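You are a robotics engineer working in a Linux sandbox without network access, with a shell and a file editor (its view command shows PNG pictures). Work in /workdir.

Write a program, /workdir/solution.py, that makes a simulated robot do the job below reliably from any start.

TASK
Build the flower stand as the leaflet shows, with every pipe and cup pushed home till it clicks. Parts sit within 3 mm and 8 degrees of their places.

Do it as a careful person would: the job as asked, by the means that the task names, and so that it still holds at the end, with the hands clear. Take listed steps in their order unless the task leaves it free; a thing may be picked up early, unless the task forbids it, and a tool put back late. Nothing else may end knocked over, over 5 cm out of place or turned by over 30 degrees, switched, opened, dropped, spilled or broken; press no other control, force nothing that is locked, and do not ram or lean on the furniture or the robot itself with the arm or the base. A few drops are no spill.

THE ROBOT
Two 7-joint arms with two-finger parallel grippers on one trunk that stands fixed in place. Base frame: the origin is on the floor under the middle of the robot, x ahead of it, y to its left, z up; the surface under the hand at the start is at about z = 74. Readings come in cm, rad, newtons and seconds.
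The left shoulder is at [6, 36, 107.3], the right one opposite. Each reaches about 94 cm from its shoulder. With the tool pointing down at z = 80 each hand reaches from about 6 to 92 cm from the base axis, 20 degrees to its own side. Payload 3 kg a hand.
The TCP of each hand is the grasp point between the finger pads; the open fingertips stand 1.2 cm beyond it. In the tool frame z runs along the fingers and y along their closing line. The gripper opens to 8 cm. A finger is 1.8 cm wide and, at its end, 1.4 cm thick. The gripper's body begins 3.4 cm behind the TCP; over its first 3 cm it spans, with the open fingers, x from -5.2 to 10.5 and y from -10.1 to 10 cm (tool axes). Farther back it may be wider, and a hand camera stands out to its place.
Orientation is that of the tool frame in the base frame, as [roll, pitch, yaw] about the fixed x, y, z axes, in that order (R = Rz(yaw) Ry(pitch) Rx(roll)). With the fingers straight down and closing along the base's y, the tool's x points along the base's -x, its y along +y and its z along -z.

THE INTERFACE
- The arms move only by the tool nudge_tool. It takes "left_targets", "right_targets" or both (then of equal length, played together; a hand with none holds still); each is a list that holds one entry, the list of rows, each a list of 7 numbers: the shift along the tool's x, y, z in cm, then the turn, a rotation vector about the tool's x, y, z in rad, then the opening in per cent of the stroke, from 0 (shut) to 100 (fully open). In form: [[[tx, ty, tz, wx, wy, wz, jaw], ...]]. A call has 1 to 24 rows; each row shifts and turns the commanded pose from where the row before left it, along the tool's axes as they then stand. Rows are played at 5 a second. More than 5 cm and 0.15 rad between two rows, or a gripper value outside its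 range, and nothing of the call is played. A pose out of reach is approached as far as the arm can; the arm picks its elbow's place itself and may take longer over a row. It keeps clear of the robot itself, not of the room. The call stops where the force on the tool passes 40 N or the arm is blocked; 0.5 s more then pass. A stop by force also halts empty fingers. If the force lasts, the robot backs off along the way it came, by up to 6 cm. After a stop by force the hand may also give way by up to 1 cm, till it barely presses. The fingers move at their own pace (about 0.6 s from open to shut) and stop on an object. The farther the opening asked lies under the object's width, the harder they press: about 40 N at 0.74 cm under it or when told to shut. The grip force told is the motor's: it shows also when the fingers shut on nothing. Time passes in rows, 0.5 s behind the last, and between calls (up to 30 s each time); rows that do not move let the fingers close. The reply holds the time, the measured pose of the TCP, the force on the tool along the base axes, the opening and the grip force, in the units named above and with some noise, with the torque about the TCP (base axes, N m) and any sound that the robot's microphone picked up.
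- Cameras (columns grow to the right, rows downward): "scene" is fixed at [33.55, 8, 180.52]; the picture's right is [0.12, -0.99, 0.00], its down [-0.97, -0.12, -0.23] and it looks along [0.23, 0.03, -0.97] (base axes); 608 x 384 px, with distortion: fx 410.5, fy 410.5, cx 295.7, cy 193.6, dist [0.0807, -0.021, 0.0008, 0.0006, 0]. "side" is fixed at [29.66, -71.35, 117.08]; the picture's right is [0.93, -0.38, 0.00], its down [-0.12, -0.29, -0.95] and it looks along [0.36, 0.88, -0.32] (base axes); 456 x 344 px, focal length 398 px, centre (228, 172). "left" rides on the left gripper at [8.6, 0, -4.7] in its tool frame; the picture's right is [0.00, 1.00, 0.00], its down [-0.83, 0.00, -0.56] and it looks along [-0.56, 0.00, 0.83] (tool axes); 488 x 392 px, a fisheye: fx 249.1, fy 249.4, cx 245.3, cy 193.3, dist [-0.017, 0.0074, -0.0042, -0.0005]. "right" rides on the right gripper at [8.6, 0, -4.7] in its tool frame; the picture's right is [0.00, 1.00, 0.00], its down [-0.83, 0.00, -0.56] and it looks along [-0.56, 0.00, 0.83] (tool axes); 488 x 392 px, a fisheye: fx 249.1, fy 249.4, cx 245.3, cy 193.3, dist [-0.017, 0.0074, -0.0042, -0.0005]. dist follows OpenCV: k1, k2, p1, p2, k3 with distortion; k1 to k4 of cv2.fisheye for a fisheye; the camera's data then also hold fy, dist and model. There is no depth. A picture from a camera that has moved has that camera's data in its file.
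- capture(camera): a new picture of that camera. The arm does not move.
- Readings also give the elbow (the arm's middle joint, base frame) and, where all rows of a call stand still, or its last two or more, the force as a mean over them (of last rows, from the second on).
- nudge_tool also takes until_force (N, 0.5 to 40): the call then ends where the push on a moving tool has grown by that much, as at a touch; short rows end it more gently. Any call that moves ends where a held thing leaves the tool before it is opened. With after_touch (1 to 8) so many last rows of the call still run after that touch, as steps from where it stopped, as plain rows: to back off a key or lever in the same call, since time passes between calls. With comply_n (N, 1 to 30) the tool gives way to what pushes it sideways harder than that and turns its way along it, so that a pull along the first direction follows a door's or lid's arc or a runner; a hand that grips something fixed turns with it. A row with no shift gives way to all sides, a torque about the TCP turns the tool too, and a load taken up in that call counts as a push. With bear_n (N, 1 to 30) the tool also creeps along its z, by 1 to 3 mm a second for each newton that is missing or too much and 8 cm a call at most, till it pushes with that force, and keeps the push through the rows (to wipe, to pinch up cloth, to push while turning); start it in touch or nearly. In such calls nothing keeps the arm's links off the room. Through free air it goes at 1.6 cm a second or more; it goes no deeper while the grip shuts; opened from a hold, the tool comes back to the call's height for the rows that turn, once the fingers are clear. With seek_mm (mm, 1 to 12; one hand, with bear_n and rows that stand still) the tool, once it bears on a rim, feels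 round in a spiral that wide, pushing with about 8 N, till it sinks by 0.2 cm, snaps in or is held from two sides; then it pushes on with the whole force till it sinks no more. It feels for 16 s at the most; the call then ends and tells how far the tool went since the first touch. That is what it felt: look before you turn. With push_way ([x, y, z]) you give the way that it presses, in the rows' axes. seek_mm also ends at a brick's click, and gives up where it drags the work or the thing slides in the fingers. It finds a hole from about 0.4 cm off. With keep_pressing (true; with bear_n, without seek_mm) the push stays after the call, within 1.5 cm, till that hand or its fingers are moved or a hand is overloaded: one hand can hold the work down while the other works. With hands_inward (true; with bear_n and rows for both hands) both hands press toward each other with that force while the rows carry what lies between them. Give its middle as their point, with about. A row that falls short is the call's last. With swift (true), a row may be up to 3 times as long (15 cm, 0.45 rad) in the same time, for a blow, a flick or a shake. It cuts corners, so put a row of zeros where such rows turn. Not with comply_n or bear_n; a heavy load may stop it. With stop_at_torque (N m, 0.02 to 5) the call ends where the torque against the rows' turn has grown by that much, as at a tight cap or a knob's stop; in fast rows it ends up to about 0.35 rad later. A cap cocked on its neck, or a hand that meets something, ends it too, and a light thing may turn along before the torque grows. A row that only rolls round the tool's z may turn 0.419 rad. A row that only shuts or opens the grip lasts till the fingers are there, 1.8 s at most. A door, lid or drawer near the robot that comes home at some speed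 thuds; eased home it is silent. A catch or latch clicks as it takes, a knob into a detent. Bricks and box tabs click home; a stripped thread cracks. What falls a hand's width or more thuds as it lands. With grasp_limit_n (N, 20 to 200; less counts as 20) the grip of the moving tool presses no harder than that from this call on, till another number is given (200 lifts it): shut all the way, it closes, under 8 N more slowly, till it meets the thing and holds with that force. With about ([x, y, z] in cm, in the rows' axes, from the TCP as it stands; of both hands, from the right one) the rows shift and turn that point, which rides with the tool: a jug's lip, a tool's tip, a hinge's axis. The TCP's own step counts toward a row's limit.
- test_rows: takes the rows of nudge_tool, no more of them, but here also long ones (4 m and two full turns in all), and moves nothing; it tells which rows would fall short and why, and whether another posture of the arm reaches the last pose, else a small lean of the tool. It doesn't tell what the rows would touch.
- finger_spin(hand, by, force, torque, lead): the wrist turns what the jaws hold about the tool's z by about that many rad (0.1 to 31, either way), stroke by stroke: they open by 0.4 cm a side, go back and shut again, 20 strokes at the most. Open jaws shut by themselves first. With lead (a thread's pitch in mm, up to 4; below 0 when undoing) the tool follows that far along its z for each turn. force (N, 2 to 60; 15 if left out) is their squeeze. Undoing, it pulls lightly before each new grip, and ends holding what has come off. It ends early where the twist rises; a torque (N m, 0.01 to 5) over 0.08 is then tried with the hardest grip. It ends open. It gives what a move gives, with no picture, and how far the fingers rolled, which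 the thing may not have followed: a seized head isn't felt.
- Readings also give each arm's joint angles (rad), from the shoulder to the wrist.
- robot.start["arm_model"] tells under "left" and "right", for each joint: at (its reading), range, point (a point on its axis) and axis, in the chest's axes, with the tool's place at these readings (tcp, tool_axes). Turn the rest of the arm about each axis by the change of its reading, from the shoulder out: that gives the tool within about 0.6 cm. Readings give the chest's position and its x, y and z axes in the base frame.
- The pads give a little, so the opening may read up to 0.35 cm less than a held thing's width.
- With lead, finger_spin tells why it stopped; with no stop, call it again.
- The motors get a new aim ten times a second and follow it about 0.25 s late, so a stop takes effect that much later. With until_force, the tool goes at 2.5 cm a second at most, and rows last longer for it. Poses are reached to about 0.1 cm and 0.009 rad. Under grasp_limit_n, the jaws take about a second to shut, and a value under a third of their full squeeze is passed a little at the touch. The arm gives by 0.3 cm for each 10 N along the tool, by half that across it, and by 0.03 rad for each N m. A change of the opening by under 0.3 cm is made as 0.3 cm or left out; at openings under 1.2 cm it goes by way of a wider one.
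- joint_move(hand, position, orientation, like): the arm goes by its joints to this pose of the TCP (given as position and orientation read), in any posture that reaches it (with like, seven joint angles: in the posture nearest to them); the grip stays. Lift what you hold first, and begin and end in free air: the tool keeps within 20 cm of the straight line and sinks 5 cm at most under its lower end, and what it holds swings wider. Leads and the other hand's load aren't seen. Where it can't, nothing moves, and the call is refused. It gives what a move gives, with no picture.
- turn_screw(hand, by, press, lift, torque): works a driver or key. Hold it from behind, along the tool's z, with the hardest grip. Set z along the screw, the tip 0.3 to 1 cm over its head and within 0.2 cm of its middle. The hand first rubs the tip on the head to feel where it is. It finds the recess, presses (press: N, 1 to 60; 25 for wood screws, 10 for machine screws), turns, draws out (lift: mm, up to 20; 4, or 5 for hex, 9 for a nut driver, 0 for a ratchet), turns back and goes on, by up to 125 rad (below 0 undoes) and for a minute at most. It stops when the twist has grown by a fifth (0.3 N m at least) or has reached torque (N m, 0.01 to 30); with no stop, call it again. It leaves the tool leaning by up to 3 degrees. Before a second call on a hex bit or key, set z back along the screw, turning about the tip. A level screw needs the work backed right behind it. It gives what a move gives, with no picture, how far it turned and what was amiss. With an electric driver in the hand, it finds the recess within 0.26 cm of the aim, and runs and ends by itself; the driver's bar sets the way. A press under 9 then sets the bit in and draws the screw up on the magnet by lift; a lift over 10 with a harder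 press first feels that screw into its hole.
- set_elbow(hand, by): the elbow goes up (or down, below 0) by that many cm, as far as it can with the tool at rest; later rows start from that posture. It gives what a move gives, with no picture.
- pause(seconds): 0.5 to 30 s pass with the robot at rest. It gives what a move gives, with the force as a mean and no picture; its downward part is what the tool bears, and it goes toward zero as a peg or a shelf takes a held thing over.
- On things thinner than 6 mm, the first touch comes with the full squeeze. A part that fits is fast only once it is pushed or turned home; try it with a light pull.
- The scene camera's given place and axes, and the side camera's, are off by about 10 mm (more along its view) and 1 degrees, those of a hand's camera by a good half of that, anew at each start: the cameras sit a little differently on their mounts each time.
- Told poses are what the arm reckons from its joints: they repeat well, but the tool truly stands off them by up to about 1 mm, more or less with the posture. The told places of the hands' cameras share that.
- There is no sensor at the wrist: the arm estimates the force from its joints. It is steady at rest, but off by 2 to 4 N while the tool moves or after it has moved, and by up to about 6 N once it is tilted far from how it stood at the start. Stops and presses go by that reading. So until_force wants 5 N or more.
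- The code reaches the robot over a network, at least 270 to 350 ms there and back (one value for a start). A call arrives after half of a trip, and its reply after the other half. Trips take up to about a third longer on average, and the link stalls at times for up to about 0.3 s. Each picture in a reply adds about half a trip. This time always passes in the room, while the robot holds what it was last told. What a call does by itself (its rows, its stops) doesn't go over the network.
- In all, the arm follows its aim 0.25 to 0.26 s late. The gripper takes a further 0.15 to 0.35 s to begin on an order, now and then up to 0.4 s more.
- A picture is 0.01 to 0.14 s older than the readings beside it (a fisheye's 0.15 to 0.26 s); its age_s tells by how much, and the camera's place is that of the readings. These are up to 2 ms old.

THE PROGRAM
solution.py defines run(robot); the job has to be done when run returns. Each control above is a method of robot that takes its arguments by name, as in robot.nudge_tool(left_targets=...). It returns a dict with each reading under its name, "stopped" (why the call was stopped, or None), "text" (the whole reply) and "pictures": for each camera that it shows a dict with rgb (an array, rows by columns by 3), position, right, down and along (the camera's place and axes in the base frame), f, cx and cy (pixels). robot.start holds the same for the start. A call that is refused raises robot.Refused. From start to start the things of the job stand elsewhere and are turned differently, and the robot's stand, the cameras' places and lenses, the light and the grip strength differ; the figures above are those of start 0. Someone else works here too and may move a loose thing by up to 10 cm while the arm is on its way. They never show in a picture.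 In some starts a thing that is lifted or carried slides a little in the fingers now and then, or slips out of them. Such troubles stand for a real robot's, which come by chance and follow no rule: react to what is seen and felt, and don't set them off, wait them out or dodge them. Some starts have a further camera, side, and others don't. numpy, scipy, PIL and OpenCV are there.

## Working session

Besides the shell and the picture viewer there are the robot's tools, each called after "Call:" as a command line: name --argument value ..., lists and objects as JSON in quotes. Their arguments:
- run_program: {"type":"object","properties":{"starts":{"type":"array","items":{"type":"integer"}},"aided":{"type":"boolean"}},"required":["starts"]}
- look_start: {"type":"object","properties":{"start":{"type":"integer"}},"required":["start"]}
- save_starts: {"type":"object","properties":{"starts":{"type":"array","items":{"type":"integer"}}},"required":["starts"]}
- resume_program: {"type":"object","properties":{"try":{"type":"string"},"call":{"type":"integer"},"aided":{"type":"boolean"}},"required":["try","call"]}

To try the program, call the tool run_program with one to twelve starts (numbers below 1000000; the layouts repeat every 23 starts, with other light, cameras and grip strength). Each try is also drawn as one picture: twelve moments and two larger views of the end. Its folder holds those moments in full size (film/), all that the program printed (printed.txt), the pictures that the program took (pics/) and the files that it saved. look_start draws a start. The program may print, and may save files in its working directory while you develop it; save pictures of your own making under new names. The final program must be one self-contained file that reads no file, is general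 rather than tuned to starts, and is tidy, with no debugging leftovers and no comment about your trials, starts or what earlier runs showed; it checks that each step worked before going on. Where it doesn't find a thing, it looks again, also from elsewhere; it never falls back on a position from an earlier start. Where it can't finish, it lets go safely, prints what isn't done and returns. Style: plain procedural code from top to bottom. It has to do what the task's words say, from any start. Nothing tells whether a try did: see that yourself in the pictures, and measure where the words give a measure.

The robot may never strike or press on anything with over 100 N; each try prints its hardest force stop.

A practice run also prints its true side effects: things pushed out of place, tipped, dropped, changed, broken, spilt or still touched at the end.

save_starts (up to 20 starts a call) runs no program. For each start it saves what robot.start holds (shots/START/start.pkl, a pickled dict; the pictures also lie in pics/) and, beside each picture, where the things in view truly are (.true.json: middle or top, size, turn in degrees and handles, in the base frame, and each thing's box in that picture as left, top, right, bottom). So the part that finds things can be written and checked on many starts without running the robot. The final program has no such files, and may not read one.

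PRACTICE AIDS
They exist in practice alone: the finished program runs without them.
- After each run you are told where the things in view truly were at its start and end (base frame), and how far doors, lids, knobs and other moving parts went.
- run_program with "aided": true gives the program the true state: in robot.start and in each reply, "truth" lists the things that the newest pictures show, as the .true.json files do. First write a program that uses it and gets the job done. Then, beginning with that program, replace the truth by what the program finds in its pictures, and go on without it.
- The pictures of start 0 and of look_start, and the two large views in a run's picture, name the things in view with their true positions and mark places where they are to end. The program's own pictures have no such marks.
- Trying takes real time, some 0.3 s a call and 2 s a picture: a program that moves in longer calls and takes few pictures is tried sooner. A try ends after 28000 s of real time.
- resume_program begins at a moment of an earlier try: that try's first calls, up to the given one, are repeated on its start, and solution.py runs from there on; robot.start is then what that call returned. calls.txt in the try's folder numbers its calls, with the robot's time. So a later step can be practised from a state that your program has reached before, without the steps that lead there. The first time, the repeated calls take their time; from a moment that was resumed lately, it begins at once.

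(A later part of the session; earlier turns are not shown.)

```bash
cd /workdir; cat dev/p5_find.py
```

```text
# ---------------------------------------------------------------- finding things

COLOURS = ["wood", "white", "grey", "dark", "green"]
CASTS = {}
CELL, LAYER, LAYERS = 0.3, 0.6, 18
TABLE = 74.0
SURE = 0.6
BARE = {}
DOUBTED = []


def seat_camera(hand, views):
    """Finds how the camera sits on its mount, roughly, from where it sees the open fingers."""
    views = [view for view in views if view["hand"] == hand]
    shade = cv2.GaussianBlur(np.mean([np.log(view["image"].mean(2) + 20) for view in views], 0), (0, 0), 1.5)
    slope = np.dstack([cv2.Sobel(shade, cv2.CV_32F, 1, 0), cv2.Sobel(shade, cv2.CV_32F, 0, 1)])
    view = dict(views[0], tools={hand: np.eye(4)})
    points, normals = (column[::3] for column in outline(SHAPES["fingers"], MOUNTS[hand][:3, 3]))
    way = unit(project(view, points + 0.05 * normals) - project(view, points))
    shifts = np.indices((33, 25, 33)).reshape(3, -1).T * 0.14 - [2.24, 1.68, 2.24]
    scores = [np.tanh(np.abs((sample(slope, project(view, points - part[:, None])) * way).sum(2))).sum(1)
              for part in np.array_split(shifts, 8)]
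    MOUNTS[hand] = shifted(MOUNTS[hand], shifts[np.argmax(np.concatenate(scores))])


def ramp(value, zero, one):
    return np.clip((value - zero) / (one - zero), 0, 1)


def warmth_of(image):
    return (image[..., 0] - image[..., 2]) / (image.mean(2) + 10)


def colours_of(view):
    """How much each pixel looks like each of COLOURS, whatever the light."""
    if "colours" not in view:
        image = view["image"]
        shade = image.mean(2)
        wood = ramp(warmth_of(image) - CASTS[view["hand"]], 0.15, 0.35)
        green = ramp((image[..., 1] - np.maximum(image[..., 0], image[..., 2])) / (shade + 10), 0.08, 0.25)
        light = cv2.medianBlur(np.uint8(shade / (1.25 - 0.25 * wood))[::4, ::4].copy(), 25)
        shade = shade / (cv2.resize(light, shade.shape[::-1]) + 1.0)
        plain = (1 - wood) * (1 - green)
        view["colours"] = np.float32([wood, plain * ramp(shade, 0.7, 1.15), plain * ramp(shade, 0.25, 0.5) * ramp(shade, 1.3, 0.9),
                                      (1 - green) * ramp(shade, 0.8, 0.55), green])
    return view["colours"]


def colour_match(names, views):
    votes = []
    for view, name in itertools.product(views, names):
        for colour, core in shape_of(name)["core"].items():
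            pixels = project(view, carry(pose_in(view, name), core[::len(core) // 40 + 1]))
            votes += list(sample(colours_of(view)[COLOURS.index(colour)], pixels)[sample(view["free"], pixels, cv2.INTER_NEAREST) > 100])
    return np.mean(votes) if votes else 0.0


def edge_layers(views, low, high, layers=LAYERS):
    """Level slices through the space over the table, holding the edge directions and colours on which the views agree."""
    size = np.int32((np.array(high) - low) / CELL / 4) + 1
    grid = (np.moveaxis(np.indices(size), 0, -1) * 4 + 1.5) * CELL + low
    total = np.zeros((layers, 8, *(4 * size)), np.float32)
    for view in views:
        eye, image = camera_of(view)[:3, 3], cv2.GaussianBlur(view["image"], (0, 0), 0.7)
        for layer, sums in enumerate(total):
            points = np.dstack([grid, np.full(size, TABLE + 0.2 + layer * LAYER)])
            pixels = cv2.resize(project(view, points), None, fx=4, fy=4)
            sight = np.linalg.norm(points - eye, axis=2)
            weight = cv2.resize(np.float32(ramp((eye[2] - points[..., 2]) / sight, 0.5, 0.8) * 35 / sight), None, fx=4, fy=4)
            weight *= sample(view["free"], pixels, cv2.INTER_NEAREST) > 100
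            flat = sample(image, pixels)
            dx, dy = (cv2.Sobel(flat, cv2.CV_32F, *order, scale=0.25 / view["grain"]) for order in ((0, 1), (1, 0)))
            xx, yy, xy = (cv2.transform(a * b, np.ones((1, 3))) for a, b in ((dx, dx), (dy, dy), (dx, dy)))
            sums[:2] += np.array([xx - yy, 2 * xy]) * (weight / (0.6 * (xx + yy) + 0.6 * cv2.GaussianBlur(xx + yy, (0, 0), 2) + 16))
            sums[2:7] += np.array([sample(plane, pixels) for plane in colours_of(view)]) * weight
            sums[7] += weight
    total[:, :7] /= total[:, 7:] + 0.15
    return dict(low=np.array(low), layers=total[:, :7])


def guesses(names, inner, rest, period, space, floors):
    """The poses, best first, at which a body in one resting pose matches the slices, on floors given by their heights over the table."""
    layers, found, edges, cores = space["layers"], [], [], []
    for name, T in zip(names, rest @ inner):
        shape, eye = shape_of(name), carry(inverse(T), [0.01, 0, 60])
        points, normals = outline(shape, eye)
        normals = normals @ T[:3, :3].T
        edges.append(table_of(carry(T, points) + 0.05 * normals, normals)[~hidden(shape, points, eye)])
        cores += [table_of(carry(T, core[::len(core) // 12 + 1]), [2 + COLOURS.index(c)]) for c, core in shape["core"].items()]
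    edges, cores = (rows[rows[:, 2] < LAYER * len(layers) - max(floors) - 0.3] for rows in (np.vstack(edges), np.vstack(cores)))
    lengthwise = np.abs(edges[:, 3]) > np.abs(edges[:, 4])
    groups = [group[np.linspace(0, len(group) - 1, 22).astype(int)] for group in (edges[lengthwise], edges[~lengthwise])]
    for floor in floors:
        best, best_yaw = np.zeros((2, *layers.shape[2:]), np.float32)
        for yaw in np.arange(0, period, min(10, 45 / np.hypot(edges[:, 0], edges[:, 1]).max())):
            R, sums, terms = turn(Z, yaw), np.zeros((3, *best.shape), np.float32), [(2, p, int(p[3]), 1 / len(cores)) for p in cores]
            for which, group in enumerate(groups):
                for point, twice in zip(group, 2 * (np.arctan2(group[:, 4], group[:, 3]) + math.radians(yaw))):
                    terms += [(which, point, 0, math.cos(twice) / len(group)), (which, point, 1, math.sin(twice) / len(group))]
            for which, point, channel, weight in terms:
                x, y, z = (round(v) for v in (R @ point[:3] + Z * (floor - 0.2)) / [CELL, CELL, LAYER])
                into = sums[which, max(-x, 0):best.shape[0] - max(x, 0), max(-y, 0):best.shape[1] - max(y, 0)]
                cv2.scaleAdd(layers[max(z, 0), channel, max(x, 0):, max(y, 0):][:into.shape[0], :into.shape[1]], weight, into, into)
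            score = np.sqrt(np.maximum(sums[0], 0) * np.maximum(sums[1], 0)) * (0.1 + sums[2])
            best_yaw[score > best] = yaw
            best = np.maximum(best, score)
        for x, y in np.argwhere((best == cv2.dilate(best, np.ones((7, 7)))) & (best > 0.2 * best.max())):
            spot = [*(space["low"] + CELL * np.array([x, y])), TABLE + floor]
            found.append((best[x, y], frame(turn(Z, best_yaw[x, y]), spot) @ rest))
    return sorted(found, key=lambda guess: -guess[0])


def slab_gap(points, slabs=FIXTURES, holes=False):
    """How far points are from the table and the slabs on it; below zero inside them."""
    gap = points[..., 2] - TABLE
    for name in slabs:
        if name in POSES:
            local = carry(inverse(POSES[name]), points)
            out = np.concatenate([np.abs(local[..., :2]), local[..., 2:]], -1) - SHAPES[name]["half"]
            distance = np.linalg.norm(np.maximum(out, 0), axis=-1) + np.minimum(out.max(-1), 0)
            for x, y, r in SHAPES[name]["holes"] if holes else []:
                distance[np.linalg.norm(local[..., :2] - [x, y], axis=-1) < r + 0.5] = np.inf
            gap = np.minimum(gap, distance)
    return gap


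def skin_of(names):
    return np.vstack([carry(POSES[name], shape_of(name)["skin"]) for name in names])


def floor_gaps(names):
    return slab_gap(skin_of(names), [name for name in ("board", "block") if name not in names], True)


def bearing_gap(names):
    """How far a body is from resting in balance on the table, a slab or other parts; below zero if it is sunk into a floor."""
    skin, gaps = skin_of(names), floor_gaps(names)
    others = [name for name in PARTS if name in POSES and name not in names and name not in HELD]
    if gaps.min() < -0.4 or names[0] in FIXTURES:
        return gaps.min()
    if others:
        gaps = np.minimum(gaps, cKDTree(skin_of(others)[::2]).query(skin, distance_upper_bound=2)[0])
    sides = (skin - skin.mean(0)) @ around(1, 1).T > -1.5
    return np.where(sides, gaps[:, None], np.inf).min(0).max()


def overlaps(names):
    own, others = ([carry(POSES[name], core[::9]) for name in group for core in shape_of(name)["core"].values()]
                   for group in (names, [name for name in PARTS if name in POSES and name not in names]))
    return names[0] in PARTS and bool(others) and (cKDTree(np.vstack(others)).query(np.vstack(own), distance_upper_bound=0.7)[0] < 0.7).mean() > 0.05


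def worth_of(names, views):
    """How believable it is that a body lies at its pose: by its outline, its colour, and by resting in plain sight."""
    share, length = support(names, views)
    whole = sum(len(visible_edges(view, name, names)[0]) for view in views for name in names)
    gap, middle = bearing_gap(names), carry(POSES[names[0]], middle_of(names[0]))
    lies = ramp(min(gap, slab_gap(skin_of(names), ["leaflet"]).min()), -1.0, -0.4) * (0.6 + 0.4 * ramp(gap, 1.3, 0.5)) * (not overlaps(names))
    doubts = sum(kind == kind_of(names[0]) and math.dist(spot, middle) < 2.5 for kind, spot in DOUBTED)
    return share * (0.5 + 0.5 * colour_match(names, views)) * ramp(length / (whole + 1), 0.1, 0.6) * ramp(length, 20, 320) ** 0.5 * lies * 0.8 ** doubts


def best_views(names, views, count=5):
    """The views that show a body most, and from nearest."""
    marks = skin_of(names)[::40]
    sizes = np.array([(sample(view["free"], project(view, marks), cv2.INTER_NEAREST) > 100).mean()
                      / np.linalg.norm(marks.mean(0) - camera_of(view)[:3, 3]) for view in views])
    return [views[i] for i in np.argsort(-sizes)[:count] if sizes[i] > 0]


def edge_match(name, views, twists):
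    """A quick measure of how well a part's outline falls on the pictures' edges, for each of many twists about its middle."""
    pose, middle, turns = POSES[name], carry(POSES[name], middle_of(name)), Rotation.from_rotvec(-twists[:, 3:]).as_matrix()
    good, ways = [np.zeros((len(twists), 1))], [Z[None]]
    for view in views:
        points, normals = (column[::3] for column in visible_edges(view, name))
        if len(points):
            ways.append(normals @ pose[:3, :3].T)
            points = (carry(pose, points) - middle) @ turns + middle + twists[:, None, :3]
            pixels = project(view, points)
            out = 1.5 * unit(project(view, points + 0.1 * ways[-1] @ turns) - pixels)
            across, along = (((sample(view["image"], pixels + step) - sample(view["image"], pixels - step)) ** 2).sum(2)
                             for step in (out, out[..., ::-1] * np.float32([1, -1])))
            good.append(across / (across + 4 * along + 20 * view["grain"] ** 2))
    return all_round(np.hstack(good), np.vstack(ways))


def look_alikes(name, views, count):
    """Of many moves that slide a part, tip it or turn it end for end, those that suit the pictures best."""
    start, middle, moves = POSES[name], carry(POSES[name], middle_of(name)), []
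    for half_turn in (np.eye(4), turned_about(middle, turn(start[:3, 2] if name == "fork" else Z, 180))):
        POSES[name], best = half_turn @ start, np.zeros((40, 6))
        for scale in (1, 0.3):
            twists = best.repeat(30, 0) + scale * RANDOM.normal(0, [0.7, 0.7, 0.4, 0.13, 0.13, 0.2], (1200, 6))
            twists[:, :2] += scale * RANDOM.normal(0, 0.8, (1200, 1)) * start[:2, 2]
            best = twists[np.argsort(-edge_match(name, views, twists))[:40]]
        moves += [frame(p=middle) @ twist(change) @ frame(p=-middle) @ half_turn for change in best[:count // 2]]
    POSES[name] = start
    return moves


def locate(names, views, space, floors, hunches=(), tries=10):
    """Searches the slices and the hunches for a rigid body and leaves it at its most believable pose. Tells how believable that is."""
    name, found = names[0], [(0, np.eye(4))]
    inner = np.array([inverse(POSES[name]) @ POSES[part] for part in names] if len(names) > 1 else [np.eye(4)])
    single = name in PARTS and len(names) == 1
    rests = [(resting(name, lean, roll), period if len(names) == 1 else 360) for lean, roll, period in RESTS[kind_of(name)]]
    if len(names) > len(LEGS):
        rests = [(frame(turn(Z, -45) @ POSES[name][:3, :3], rests[0][0][:3, 3]), 90)]

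    def weigh(pose):
        POSES.update(zip(names, pose @ inner))
        close = best_views(names, views)
        fit([(names, [1, 1, 0.4, 8, 8, 15] if single else [1, 1, 0.2, 0.2, 0.2, 5])], close, [5, 4, 3, 3, 2, 2, 2, 2] if single else [8, 6, 5, 4, 3, 2])
        found.append((worth_of(names, close), POSES[name]))
        TRACE.append((name, *found[-1])) if TRACE else 0  # DEV
        found.sort(key=lambda entry: -entry[0])

    def search(rest, period, count):
        tried = []
        for _, pose in guesses(names, inner, rest, period, space, floors)[:150]:
            POSES.update(zip(names, pose @ inner))
            marks = skin_of(names)[::40]
            if not any(np.abs(marks - other).max() < 0.9 for other in tried) and -1.1 < bearing_gap(names) < 1.8 and not overlaps(names):
                tried.append(marks)
                weigh(pose)
            if len(tried) > count:
                break

    for rest, period in rests:
        search(rest, period, tries / len(rests))
    for pose in hunches:
        if found[0][0] < SURE:
            weigh(pose)
    for lean, roll in LEANS[kind_of(name)] if single else []:
        if found[0][0] < SURE:
            search(resting(name, lean, roll), 360, 4)
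    for n, rank in enumerate((0, 1, 2, 3, 4, 0) if single else []):
        places = [pose for i, (_, pose) in enumerate(found) if all(np.linalg.norm(carry(pose - past, middle_of(name))) > 2.5 for _, past in found[:i])]
        POSES[name] = pose = places[min(rank, len(places) - 1)]
        for change in look_alikes(name, best_views(names, views), 6) if found[0][0] < SURE or n == 0 else []:
            weigh(change @ pose)
    POSES.update(zip(names, found[0][1] @ inner))
    return found[0][0]


def calibrate(views, names, reaches):
    """Fits the cameras' mounts together with the open fingers and the things named."""
    fingers = {"fingers %d" % (i + 1): hand for i, hand in enumerate(HANDS)}
    HELD.update(fingers)
    POSES.update({name: np.eye(4) for name in fingers})
    fit([([name], FIXED) for name in fingers]
        + [([name], [1, 1, 1, 0.1, 0.1, 3] if name in FIXTURES else [1, 1, 1, 8, 8, 8]) for name in names], views, reaches, [1, 1, 1, 1.5, 1.5, 1.5])
    for name in fingers:
        del HELD[name], POSES[name]
    for view in views:
        view["free"] = free_range(view)


def find_board(views):
    for hand in HANDS:
        seat_camera(hand, views)
    calibrate(views, [], [4, 3, 2, 2])
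    for hand in HANDS:
        CASTS[hand] = min(np.percentile(warmth_of(v["image"])[v["free"] > 100], 25) for v in views if v["hand"] == hand)
    found = locate(["board"], views, edge_layers(views, (20, -75), (115, 75), 3), [0.0], tries=3) > 0.03
    if POSES["board"][0, 0] < 0:
        POSES["board"] = POSES["board"] @ frame(turn(Z, 180))
    return found


def stereo_points(views):
    """Points in the room at which features of two views meet."""
    features, points = [], [np.zeros((0, 3))]
    for view in views:
        lens = view["lens"]
        spots, looks = cv2.SIFT_create(contrastThreshold=0.02).detectAndCompute(lens["rgb"], np.uint8(view["free"] > 100))
        if len(spots) > 10:
            K = np.array([[lens["f"], 0, lens["cx"]], [0, lens["fy"], lens["cy"]], [0, 0, 1]])
            flat = cv2.fisheye.undistortPoints(np.float64([[spot.pt] for spot in spots]), K, np.float64(lens["dist"]))[:, 0]
            features.append((camera_of(view)[:3, 3], unit(table_of(flat, [1])) @ camera_of(view)[:3, :3].T, looks))
    for (a, rays_a, looks_a), (b, rays_b, looks_b) in itertools.combinations(features, 2):
        pairs = [(m.queryIdx, m.trainIdx) for m, rival in cv2.BFMatcher().knnMatch(looks_a, looks_b, 2) if m.distance < 0.75 * rival.distance]
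        if pairs and 8 < math.dist(a, b) < 45:
            u, w = rays_a[np.array(pairs)[:, 0]], rays_b[np.array(pairs)[:, 1]]
            across, sine = unit(np.cross(u, w)), np.linalg.norm(np.cross(u, w), axis=1) + 1e-9
            depth = (np.cross(b - a, w) * across).sum(1) / sine
            points.append((a + depth[:, None] * u)[(np.abs(across @ (b - a)) < 0.3) & (depth > 10) & (depth < 80) & (sine > 0.14)])
    return np.vstack(points)


def find_leaflet(views):
    """Finds the leaflet as the steep plane that holds most features, so that the arms can keep off it."""
    points = stereo_points(views)
    points, sheet = points[slab_gap(points) > 2.5], []
    for a, b, c in RANDOM.choice(points, (500, 3)) if len(points) else []:
        normal = unit(np.cross(b - a, c - a))
        inliers = points[np.abs((points - a) @ normal) < 0.5]
        if 0.2 < abs(normal[2]) < 0.85 and len(inliers) > len(sheet):
            sheet = inliers
    if len(sheet) > 30:
        middle = sheet.mean(0)
        normal = np.linalg.svd(sheet - middle, full_matrices=False)[2][2]
        normal *= np.sign(normal[2])
        side = unit(np.cross(normal, Z))
        up = np.cross(side, normal)
        middle += side * np.percentile((sheet - middle) @ side, [1.5, 98.5]).mean() + up * (17 - (middle[2] - TABLE) / up[2])
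        POSES["leaflet"] = frame(np.column_stack([up, side, normal]), middle - 0.4 * normal)


def find_bare_table(views):
    """Maps, for the table beside the board, how far each spot is from any edge, mark or thing."""
    low = POSES["board"][:2, 3] - [35, 75]
    grid = np.dstack([np.moveaxis(np.indices((140, 300)), 0, -1) * 0.5 + low, np.full((140, 300), TABLE)])
    rough, seen = np.zeros((2, *grid.shape[:2]))
    for view in views:
        pixels = project(view, grid)
        weight = (sample(view["free"], pixels, cv2.INTER_NEAREST) > 100) * ramp(unit(camera_of(view)[:3, 3] - grid)[..., 2], 0.5, 0.8)
        flat = np.log(sample(cv2.GaussianBlur(view["image"], (0, 0), 0.8), pixels) + 25)
        rough += weight * np.linalg.norm(np.dstack([cv2.Sobel(flat, -1, 1, 0), cv2.Sobel(flat, -1, 0, 1)]), axis=2) / 8
        seen += weight
    beside = slab_gap(grid + 0.01 * Z - Z * TABLE + Z * POSES["board"][2, 3], ["board"]) > 0
    smooth = np.uint8((rough < 0.035 * seen) & (seen > 0.7) & beside)
    labels = cv2.connectedComponents(smooth, connectivity=4)[1]
    touching = np.unique(labels[(cv2.dilate(np.uint8(~beside), np.ones((11, 11))) > 0) & (smooth > 0)])
    BARE.update(low=low, room=0.5 * cv2.distanceTransform(np.uint8(np.isin(labels, touching)), cv2.DIST_L2, 5))


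def find_rest(views):
    """The notched rest is mostly hidden; it lies across under the legs."""
    under = np.median([carry(POSES[leg], 2.5 * Z) for leg in LEGS if leg in POSES], 0)
    POSES["rest"] = frame(POSES["board"][:3, :3], [*under[:2], TABLE + 1.65])
    fit([(["rest"], [1, 1, 0.1, 0.1, 0.1, 2])], views, [6, 5, 4, 3, 2])
```

```bash
cd /workdir; cat dev/p6_plan.py
```

```text
# ---------------------------------------------------------------- planning grips and ways

STATE = {}
BUILT = ["hub"]
SITE = {}
HOVER = 7.0
PAD = 0.35
SWEEP = 13.7

FINGER_BALLS = np.array([(x, y, 1.02, 0.2) for x in (-0.68, 0.68) for y in (0.2, 1.22)]
                        + [(x, 0.72, z, 0.72) for x in (-0.25, 0.25) for z in (0.5, -0.3)]
                        + [(0, 1.35, -1.3, 1.1), (0, 1.5, -2.4, 1.25)])
PALM_BALLS = np.array([(0, y, -5.3, 2.0) for y in np.linspace(-8.4, 8.4, 9)] + [(0, y, -7.5, 2.8) for y in np.linspace(-7.8, 7.8, 6)]
                      + [(x, y, -4.6, 1.1) for x in (-0.8, 0.8) for y in (-9.2, -5.2, -3.2, 3.2, 5.2, 9.2)]
                      + [(x, y, -4.1, 0.7) for x in (-1.1, 1.1) for y in (-1.2, 0, 1.2)]
                      + [(-4.4, y, z, 0.9) for y in (-0.8, 0.8) for z in (-5.1, -6.3, -7.5)]
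                      + [(9.2, 0, -6.4, 1.9), (7.2, 0, -7.1, 0.9), (5.7, 0, -7.7, 0.9), (4.2, 0, -8.3, 0.9)]
                      + [(0, 0, -12, 4.8), (0, 0, -16, 5.0), (0, 0, -21, 6.0), (4.7, 4.7, -13.3, 2.8), (4.7, -4.7, -13.3, 2.8)])

# Round stretches by which a part can be held: origin, axis, and for each place on it (height, radius, cost).
HOLDS = {
    "hub": [((0, 0, 0), Z, [(3.0, 1.35, 0)])],
    "hub side": [((0, 0, 0), -X, [(2.7, 1.35, 0)])],
    "leg": [((0, 0, 0), Z, [(7.1, 1.0, 0), (5.5, 1.0, 0.6)])],
    "upright": [((0, 0, 0), Z, [(8.2, 1.35, 0), (4.8, 1.0, 0.5), (1.5, 1.0, 1.5)])],
    "long riser": [((0, 0, 0), Z, [(8.7, 1.35, 0), (5.2, 1.0, 0.5), (1.5, 1.0, 1.5)])],
    "short riser": [((0, 0, 0), Z, [(5.5, 1.15, 0), (2.2, 0.8, 1.0)])],
    "ring": [((0, 0, 0), Z, [(1.45, 2.9, 0), (1.7, 2.9, 0.3)])],
    "ring aside": [((0, 0, 0), Z, [(1.2, 2.9, 0), (1.5, 2.9, 0.2)])],
    "fork": [((5.5, 0, 0), Z, [(6.9, 1.35, 0)]), ((-5.5, 0, 0), Z, [(6.9, 1.15, 0.2)])],
    "fork collar": [((0, 0, 0), Z, [(3.2, 1.3, 0), (3.6, 1.3, 0.3)])],
    "wide cup": [((0, 0, 0), Z, [(4.5, 2.6, 0), (1.0, 1.0, 2.0)])],
    "narrow cup": [((0, 0, 0), Z, [(4.5, 2.0, 0), (1.0, 0.8, 2.0)])],
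}
SLANTS = {"ring": (39, 43, 47, 51), "ring aside": (45, 60, 75, 90), "hub side": (12, 20), "fork collar": (70, 80, 90)}


def tool(hand):
    return tool_pose(STATE, hand)


def joints(hand):
    return np.array(STATE[hand + "_joint angles"])


def other(hand):
    return HANDS[hand == "left"]


def load_of(hand):
    return [name for name in HELD if HELD[name] == hand]


def placed(name):
    return tool(HELD[name]) @ POSES[name] if name in HELD else POSES[name]


def loose_parts():
    return [name for name in PARTS if name in POSES and name not in BUILT and name not in HELD]


def hand_balls(poses, widths, load=()):
    """Balls (x, y, z, radius) that cover the gripper at each of many poses, and what it carries."""
    fingers = FINGER_BALLS + np.broadcast_to(widths, len(poses))[:, None, None] * [0, 0.5, 0, 0]
    rigid = np.vstack([PALM_BALLS] + [table_of(skin_of([name])[::13], [0.3]) for name in load])
    balls = np.concatenate([fingers, fingers * [1, -1, 1, 1], np.tile(rigid, (len(poses), 1, 1))], 1)
    balls[..., :3] = balls[..., :3] @ poses[:, :3, :3].transpose(0, 2, 1) + poses[:, None, :3, 3]
    return balls


def arm_balls(hand, q):
    points = forward(hand, q)[1]
    shoulder, elbow, wrist = points[:, 1], points[:, 3], points[:, 4]
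    centres = [(shoulder + elbow) / 2] + [elbow + (wrist - elbow) * share for share in np.linspace(0, 1, 6)]
    return np.concatenate([np.stack(centres, 1), np.full((len(q), len(centres), 1), 8.0)], 2)


def obstacles(without=(), arm=None):
    """The surfaces of the parts, and of one of the arms, as a tree of points."""
    points = [np.zeros((1, 3))] + [carry(placed(name), shape_of(name)["skin"]) for name in PARTS if name in POSES and name not in without]
    if arm:
        balls = np.vstack([hand_balls(tool(arm)[None], STATE[arm + "_gripper_width"])[0], arm_balls(arm, joints(arm)[None])[0]])
        points += [balls[:, :3] + balls[:, 3:] * unit(np.array(way)) for way in itertools.product((-1, 0, 1), repeat=3)]
    return cKDTree(np.vstack(points))


def clearance(balls, tree, slabs=FIXTURES):
    centres = balls[..., :3]
    return (np.minimum(tree.query(centres, distance_upper_bound=12)[0], slab_gap(centres, slabs)) - balls[..., 3]).min(-1)


def pose_costs(hand, poses, widths, tree, offsets=(0 * Z,), least=0.12):
    """How awkward each tool pose is, also when shifted by the offsets; infinite out of reach or too near anything."""
    gap, widths = np.full(len(poses), 9.0), np.broadcast_to(widths, len(poses))
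    for offset in offsets:
        live = gap > least
        gap[live] = np.minimum(gap[live], clearance(hand_balls(poses[live], widths[live]) + [*offset, 0], tree))
    costs, q, live = np.full(len(poses), np.inf), np.zeros((len(poses), 7)), np.flatnonzero(gap > least)
    if len(live):
        q[live], reached = solve_joints(hand, poses[live])
        moved = poses[live].copy()
        moved[:, :3, 3] += offsets[-1]
        far, reached_too = solve_joints(hand, moved, q[live])
        room = np.minimum(joint_room(hand, q[live]), joint_room(hand, far))
        bend = np.minimum(q[live, 3], far[:, 3])
        free = reached & reached_too & (room > 0.12) & (bend > 0.6) & (clearance(arm_balls(hand, q[live]), tree) > 1)
        cost = (4 * np.maximum(0.55 - room, 0) + 3 * np.maximum(1.05 - bend, 0) + 0.3 * np.maximum(np.abs(q[live, 4]) - 0.6, 0)
                + 2 * np.maximum(least + 0.35 - gap[live], 0) + 0.2 * np.maximum(least + 2 - gap[live], 0))
        costs[live[free]] = cost[free]
    return costs, q


def grips_of(hold, pose):
    """The ways to hold a part at this pose from above: tool poses in the part's frame, its width, the opening and a cost for each."""
    rows, flips = [], (-1,) if hold == "hub side" else (1, -1)
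    for origin, axis, places in HOLDS[hold]:
        up = pose[2, :3] - pose[2, :3] @ axis * axis
        first = unit(up) if np.linalg.norm(up) > 0.5 else np.roll(axis, 1)
        for swing, slant in itertools.product(range(0, 360, 15), np.radians(SLANTS.get(hold, range(-90, 91, 15)))):
            out = turn(axis, swing) @ first
            z, x = -math.sin(slant) * axis - math.cos(slant) * out, math.sin(slant) * out - math.cos(slant) * axis
            y = np.cross(z, x)
            if z @ pose[2, :3] > -0.55 or abs(y @ pose[2, :3]) > 0.35 or hold == "fork" and abs(y[0]) < 0.85:
                continue
            for (height, radius, cost), flip, lift, spare in itertools.product(places, flips, (0, 0.3, 0.6), (0.7, 0.3)):
                G = frame(np.column_stack([flip * x, flip * y, z]), origin + height * axis + lift * out - PAD * z)
                rows.append((G, 2 * radius, 2 * (radius + spare),
                             cost + lift ** 2 + 1.5 * (0.7 - spare) + 2 * abs(y @ pose[2, :3]) + 0.25 * (flip < 0) + 0.3 * (1 + z @ pose[2, :3])))
    return [np.array(column) for column in zip(*rows)]


def sweep(*corners):
    """Offsets at short steps along a way that begins with no offset."""
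    corners = [0 * Z, *corners]
    return [a + (b - a) * t for a, b in zip(corners, corners[1:]) for t in np.linspace(0, 1, 2 + int(math.dist(a, b) / 2))[1:]]


def picks_of(hand, hold, pose, tree):
    """The grips that this hand can take on a part at this pose."""
    grips = grips_of(hold, pose)
    if not grips:
        return None
    poses, widths, openings, costs = grips
    more, q = pose_costs(hand, pose @ poses, openings, tree, [0 * Z] + sweep(HOVER * Z))
    free = np.isfinite(more)
    costs = costs + more + RANDOM.uniform(0, 0.15 * min(STATE["setbacks"], 4), len(costs))
    return dict(grip=poses[free], width=widths[free], opening=openings[free], cost=costs[free], q=q[free]) if free.any() else None


def best_plan(hand, name, picks, goals, tree, offsets, tries=6):
    """The cheapest pair of a pick and a goal for the part that this hand can bring together and leave again, or None."""
    if picks is None:
        return None
    goals, own = np.asarray(goals), cKDTree(shape_of(name)["skin"])
    which, goal = np.indices((len(picks["grip"]), len(goals))).reshape(2, -1)
    poses = goals[goal] @ picks["grip"][which]
    lean = 1 + poses[:, 2, 2]
    guess = np.where(lean < 0.55, picks["cost"][which] + 2 * lean ** 2 + 2 * np.abs(poses[:, 2, 1]), np.inf)
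    order = np.argsort(guess)[:np.isfinite(guess).sum()]
    marks = np.round(table_of(poses[order, :3].reshape(-1, 12), picks["opening"][which[order], None]), 2) @ np.sqrt(np.arange(2, 15) * math.pi)
    order, best = order[np.sort(np.unique(marks, return_index=True)[1])], None
    for batch in [order[i:i + 300] for i in range(0, len(order), 300)][:tries]:
        if best and guess[batch[0]] > best["cost"]:
            break
        batch = batch[clearance(hand_balls(poses[batch], picks["width"][which[batch]]), tree) > 0.2]
        for rise in (1, 2.5, 4.5, HOVER):
            balls = hand_balls(picks["grip"][which[batch]], picks["opening"][which[batch]])
            gaps = own.query(balls[..., :3] + rise * goals[goal[batch], None, 2, :3], distance_upper_bound=7)[0] - balls[..., 3]
            batch = batch[gaps.min(1) > 0.12]
        more, q = pose_costs(hand, poses[batch], picks["opening"][which[batch]], tree, [0 * Z] + offsets)
        costs = guess[batch] + more + 0.12 * np.abs(q - picks["q"][which[batch]]).max(1)
        if len(batch) and costs.min() < (best["cost"] if best else np.inf):
            i = batch[costs.argmin()]
            best = dict({key: picks[key][which[i]] for key in picks}, hand=hand, goal=goals[goal[i]], cost=costs.min())
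    return best


def cheapest(plans):
    return min(filter(None, plans), key=lambda plan: plan["cost"], default=None)


def find_way(hand, goal, q_goal, width):
    """Tool poses along clear ways to the goal, the best first: straight out, across with the joints turning evenly, and straight in."""
    load, start = load_of(hand), tool(hand)
    tree, tight = obstacles(load, other(hand)), []

    def gaps(poses, q):
        return np.minimum(clearance(hand_balls(poses, width, load), tree), clearance(arm_balls(hand, q), tree))

    def shortfall(poses, q):
        """How far a stretch falls short of a comfortable clearance; infinite if it is too close."""
        gone, gap = np.linalg.norm(poses[:, :3, 3] - np.array([start, goal])[:, None, :3, 3], axis=2), gaps(poses, q)
        if (gap < np.minimum((ends - 0.4 + 0.03 * gone).min(0), 0.5)).any():
            return np.inf
        return (np.minimum((ends - 0.3 + 0.25 * gone).min(0), 3.0) - gap).max()

    def exits(pose, q):
        """Straight stretches that lead away from a pose: each as its cost, its shortfall, its poses and the last posture."""
        palm = carry(pose, -8 * Z)
        aside = [unit((towards - palm) * [1, 1, 0]) for towards in (ARMS[hand]["points"][0], 2 * palm - placed("hub")[:3, 3] if "hub" in POSES else palm)]
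        found = [(0, -1, [pose], q)]
        for way, extra in zip([Z, -pose[:3, 2], unit(aside[0] + 0.7 * Z), unit(aside[1] + 0.7 * Z)], (0, 6, 8, 8)):
            poses, posture, worst = [pose], q, -1
            for length in range(2, 38, 2):
                poses = poses + [shifted(pose, length * way)]
                (posture,), (reached,) = solve_joints(hand, poses[-1][None], posture)
                worst = max(worst, shortfall(poses[-1][None], posture[None])) if reached else np.inf
                if np.isinf(worst):
                    break
                if length in ((4, 8, 14, 20, 28, 36) if extra == 0 else (8, 16, 26)):
                    found.append((length + extra, worst, poses, posture))
        return found

    def across(a, b, drawn_in):
        via = (a + b) / 2 - [0, drawn_in, 0, 0, 0, 0, 0]
        q = np.vstack([np.linspace(c, d, 3 + int(np.abs(c - d).max() / 0.08))[1:] for c, d in ((a, via), (via, b))])
        return forward(hand, q)[0], q

    ends = gaps(np.array([start, goal]), np.array([joints(hand), q_goal]))[:, None]
    direct = across(joints(hand), q_goal, 0)
    if shortfall(*direct) <= 0:
        yield np.array([*direct[0][:-1], goal])
    choices = itertools.product(exits(start, joints(hand)), exits(goal, q_goal), (0, 0.4))
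    for out, back, drawn_in in sorted(choices, key=lambda way: way[0][0] + way[1][0] + 50 * way[2] + 15 * max(way[0][1], way[1][1], 0)):
        poses, q = across(out[3], back[3], drawn_in)
        lack, way = shortfall(poses, q), np.array([*out[2][1:], *poses[:-1], *back[2][::-1]])
        if lack <= max(out[1], back[1], 0):
            yield way
        elif np.isfinite(lack):
            tight.append((lack, way))
    yield from (way for _, way in sorted(tight, key=lambda way: way[0]))


# Where each part goes: the part that takes it, its origin there, and how far it slides on.
JOINTS = {
    "leg": ("hub", (DEPTH, 0, 0), DEPTH), "upright": ("hub", (0, 0, 2.1), DEPTH), "ring": ("upright", (0, 0, -0.75), 10.05),
    "fork": ("upright", (0, 0, 7.5), DEPTH), "long riser": ("fork", (5.5, 0, 6.2), DEPTH), "short riser": ("fork", (-5.5, 0, 6.2), DEPTH),
    "wide cup": ("long riser", (0, 0, 8.0), DEPTH), "narrow cup": ("short riser", (0, 0, 4.8), DEPTH),
}


def seat_of(name):
    parent, spot, _ = JOINTS[kind_of(name)]
    hub, base = placed("hub"), placed(parent)
    return frame(align(hub[:3, 2], base[:3, 2]) @ hub[:3, :3] @ turn(Y, 90 * (name in LEGS)), carry(base, spot))


def plan_fitting(name):
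    """The best way to take a part from where it lies straight to its seat, with that seat in the camera's view, or None."""
    seat, depth, plans = seat_of(name), JOINTS[kind_of(name)][2], []
    goals = [seat @ frame(turn(Z, spin)) for spin in range(0, 360, 90 if name == "fork" else 15)]
    way_out = (depth + 1) * seat[:3, 2]
    bracing = "right" if load_of("right") else None
    for hand in ["left"] if name in LEGS else HANDS:
        picks = picks_of(hand, kind_of(name), POSES[name], obstacles(arm=bracing))
        if picks:
            cameras = picks["grip"] @ MOUNTS[hand]
            sight = unit(-Z - cameras[:, :3, 3])
            central, grazing = (sight * cameras[:, :3, 2]).sum(1), -sight[:, 2] * (name != "ring")
            picks["cost"] = picks["cost"] + np.where(central > 0.77, 2 * ramp(central, 0.88, 0.77) + 2 * ramp(grazing, 0.9, 0.98), np.inf)
        plans.append(best_plan(hand, name, picks, goals, obstacles([name], bracing), sweep(way_out, way_out + 4 * Z)))
    return cheapest(plans)


def could_fit(name, pose):
    """What fitting a part from this pose would cost once its turn has come; infinite if it cannot be done."""
    known = dict(POSES)
    for part in [part for part in loose_parts() if in_the_way(part)] + (BUILT[1:] if name in LEGS else []):
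        del POSES[part]
    if name in LEGS or len(BUILT) <= len(LEGS):
        POSES["hub"] = SITE["pose"]
    for part in PARTS[len(LEGS) + 1:PARTS.index(name)]:
        if part not in BUILT:
            POSES[part] = seat_of(part)
    POSES[name] = pose
    plan = plan_fitting(name)
    POSES.update(known)
    for part in set(POSES) - set(known):
        del POSES[part]
    return plan["cost"] if plan else np.inf


def in_the_way(name, site=None):
    """Whether a part lies where the legs are fed in and swung round."""
    local = carry(inverse(SITE["pose"] if site is None else site), skin_of([name]))
    return bool((np.hypot(local[:, 0], local[:, 1]) < SWEEP + 1.3 + 3 * (local[:, 2] > 1.8)).any()
                or (np.hypot(local[:, 0] - SWEEP, local[:, 1]) < 3.6).any())


def choose_site():
    """The hub's pose on the board for building: room to swing the legs, easy for both arms, and with little to clear away."""
    sites = np.array([frame(turn(Z, feed), carry(POSES["board"], [x, y, 2.15]))
                      for x, y, feed in itertools.product(range(-4, 5, 2), range(-10, 11), range(60, 121, 15))])
    rim = np.vstack([SWEEP * around(SWEEP, 1.5), (SWEEP + 2.8) * X]) - 0.6 * Z
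    empty = obstacles(PARTS)
    sites = sites[[slab_gap(carry(site, rim), FIXTURES[1:]).min() > 1.2 for site in sites]]
    require(len(sites), "there is no room on the board")
    costs = (pose_costs("right", sites @ frame(down(0, -16), -2.7 * X), 4, empty, [0 * Z, HOVER * Z])[0]
             + pose_costs("left", sites @ frame(down(0, 30), 9 * X + 0.5 * Z), 4, empty, [0 * Z, HOVER * Z])[0])
    require(np.isfinite(costs.min()), "the arms cannot meet over the board")
    for i in np.flatnonzero(costs < costs.min() + 2):
        costs[i] += (sum((1.5 if name in LEGS else 0.5) * in_the_way(name, sites[i]) for name in loose_parts())
                     + 0.02 * math.dist(sites[i, :2, 3], POSES["board"][:2, 3]) + 0.3 * abs(sites[i, 0, 0]) - 100)
    SITE["pose"] = sites[costs.argmin()]


def stands_free(name, pose, tree):
    """Whether a part could be left at this pose: on an even surface, apart from other things and from the stand."""
    skin = carry(pose, shape_of(name)["skin"])
    feet = skin[skin[:, 2] < skin[:, 2].min() + 0.25]
    feet = (feet[::len(feet) // 10 + 1, None] + 1.2 * around(1, 1)).reshape(-1, 3)
    skin = skin[::5]
    if feet[0, 2] < TABLE + 0.5:
        cells = np.clip(np.int32((skin[:, :2] - BARE["low"]) / 0.5), 0, np.array(BARE["room"].shape) - 1)
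        if BARE["room"][tuple(cells.T)].min() < 2:
            return False
    return (np.abs(slab_gap(feet, holes=True)).max() < 0.4 and slab_gap(skin + 0.5 * Z).min() > 0.3
            and slab_gap(skin, ["rest", "leaflet"]).min() > skin[:, 2].min() - TABLE - 0.1
            and tree.query(skin, distance_upper_bound=4)[0].min() > 3.2
            and np.linalg.norm(skin[:, :2] - SITE["pose"][:2, 3], axis=1).min() > SWEEP + 4.5)


def plan_parking(name):
    """A way to put a part aside so that it can be fitted from there later, or None."""
    pose, tree = POSES[name], obstacles([name])
    picks = {hand: picks_of(hand, "ring aside" if name == "ring" else kind_of(name), pose, obstacles()) for hand in HANDS}
    spots = carry(POSES["board"], [(x, y, 0) for x in np.arange(-21, 16, 3) for y in np.arange(-66, 67, 3)])
    spots[:, 2] = TABLE + 6
    spots[:, 2] -= slab_gap(spots, FIXTURES[:2])
    spots = spots[np.argsort(np.linalg.norm(spots - SITE["pose"][:3, 3] + 6 * X, axis=1) + RANDOM.uniform(0, 3 * STATE["setbacks"], len(spots)))]
    for lean, roll, _ in sorted(RESTS[kind_of(name)], key=lambda rest: -resting(name, *rest[:2])[2, :3] @ pose[2, :3] if name == "fork"
                                else abs(rest[0] - angle(pose[:3, 2], Z))):
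        rest = resting(name, lean, roll)
        spins = [0] if name == "fork" or lean == 0 else [round(math.degrees(math.atan2(pose[2, 1], -pose[2, 0])))] if abs(pose[2, 2]) < 0.7 else range(0, 360, 30)
        found = []
        for hand in [hand for hand in HANDS if picks[hand]]:
            shoulder, tried = ARMS[hand]["points"][0], []
            for spot in spots[np.linalg.norm(spots - shoulder, axis=1) < 86]:
                if len(tried) == 5 or any(math.dist(spot, past) < 7 for past in tried):
                    continue
                goals = [frame(turn(Z, yaw), spot) @ rest for yaw in range(0, 360, 30)]
                goals = [goal for goal in goals if stands_free(name, goal, tree)]
                if len(goals) > 3:
                    tried.append(spot)
                    goals.sort(key=lambda goal: -goal[:2, 2] @ unit(spot - shoulder)[:2])
                    for goal in goals[::2]:
                        plan = best_plan(hand, name, picks[hand], [goal @ frame(turn(Z, spin)) for spin in spins], tree, sweep(HOVER * Z), 2)
                        if plan:
                            plan["cost"] += (could_fit(name, goal) if name != "hub" else 0) + math.dist(spot, pose[:3, 3]) / 40
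                            if np.isfinite(plan["cost"]):
                                found.append(plan)
                                break
                    if found and found[-1]["hand"] == hand:
                        break
        if found:
            return cheapest(found)
    return None


def plan_shove(name):
    """Where shut fingers can come down beside a hemmed-in part and push it into the open, or None."""
    pose, skin, others, plans = POSES[name], skin_of([name]), obstacles([name]), []
    board, middle = POSES["board"], carry(pose, middle_of(name))
    centres = [carry(pose, origin + height * axis) for origin, axis, places in HOLDS[kind_of(name)] for height, _, _ in places]
    for azimuth in math.degrees(math.atan2(board[1, 0], board[0, 0])) + np.arange(0, 360, 30):
        way, after = turn(Z, azimuth) @ X, []
        for distance in (1.8, 3.5, 5.5, 8, 11):
            moved, forward_by = skin[::5] + distance * way, way @ board[:3, 0]
            at_edge = forward_by < -0.1 and carry(inverse(board), middle + distance * way)[0] < 1.5 - SHAPES["board"]["half"][0]
            if at_edge or slab_gap(moved + 0.4 * Z).min() < 0 or others.query(moved)[0].min() < 0.4:
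                break
            after = [picks["cost"].min() for hand in HANDS if (picks := picks_of(hand, kind_of(name), shifted(pose, 0.8 * distance * way), others))]
            if after:
                break
        if not after:
            continue
        starts, costs = [], []
        for centre, high, flip, pitch in itertools.product(centres, (-0.3, 0.1, 0.35, 0.6), (0, 180), (0, -12, 12)):
            behind = ((skin - centre)[np.abs((skin - centre) @ np.cross(Z, way)) < 1.4] @ way).min()
            starts.append(frame(down(azimuth + flip, pitch), centre + (behind - 1.3) * way + (1.22 + high) * Z))
            costs.append(3 * high + abs(pitch) / 15 + distance / 4 + min(after) / 2 + max(-forward_by, 0))
        for hand in HANDS:
            total = (costs + pose_costs(hand, np.array(starts), 0, obstacles(), [0 * Z] + sweep(HOVER * Z), 0.05)[0]
                     + pose_costs(hand, np.array(starts), 0, others, sweep(distance * way), 0.05)[0])
            if np.isfinite(total.min()):
                plans.append(dict(hand=hand, grip=inverse(pose) @ starts[total.argmin()], way=way, distance=distance, cost=total.min()))
    return cheapest(plans)
```

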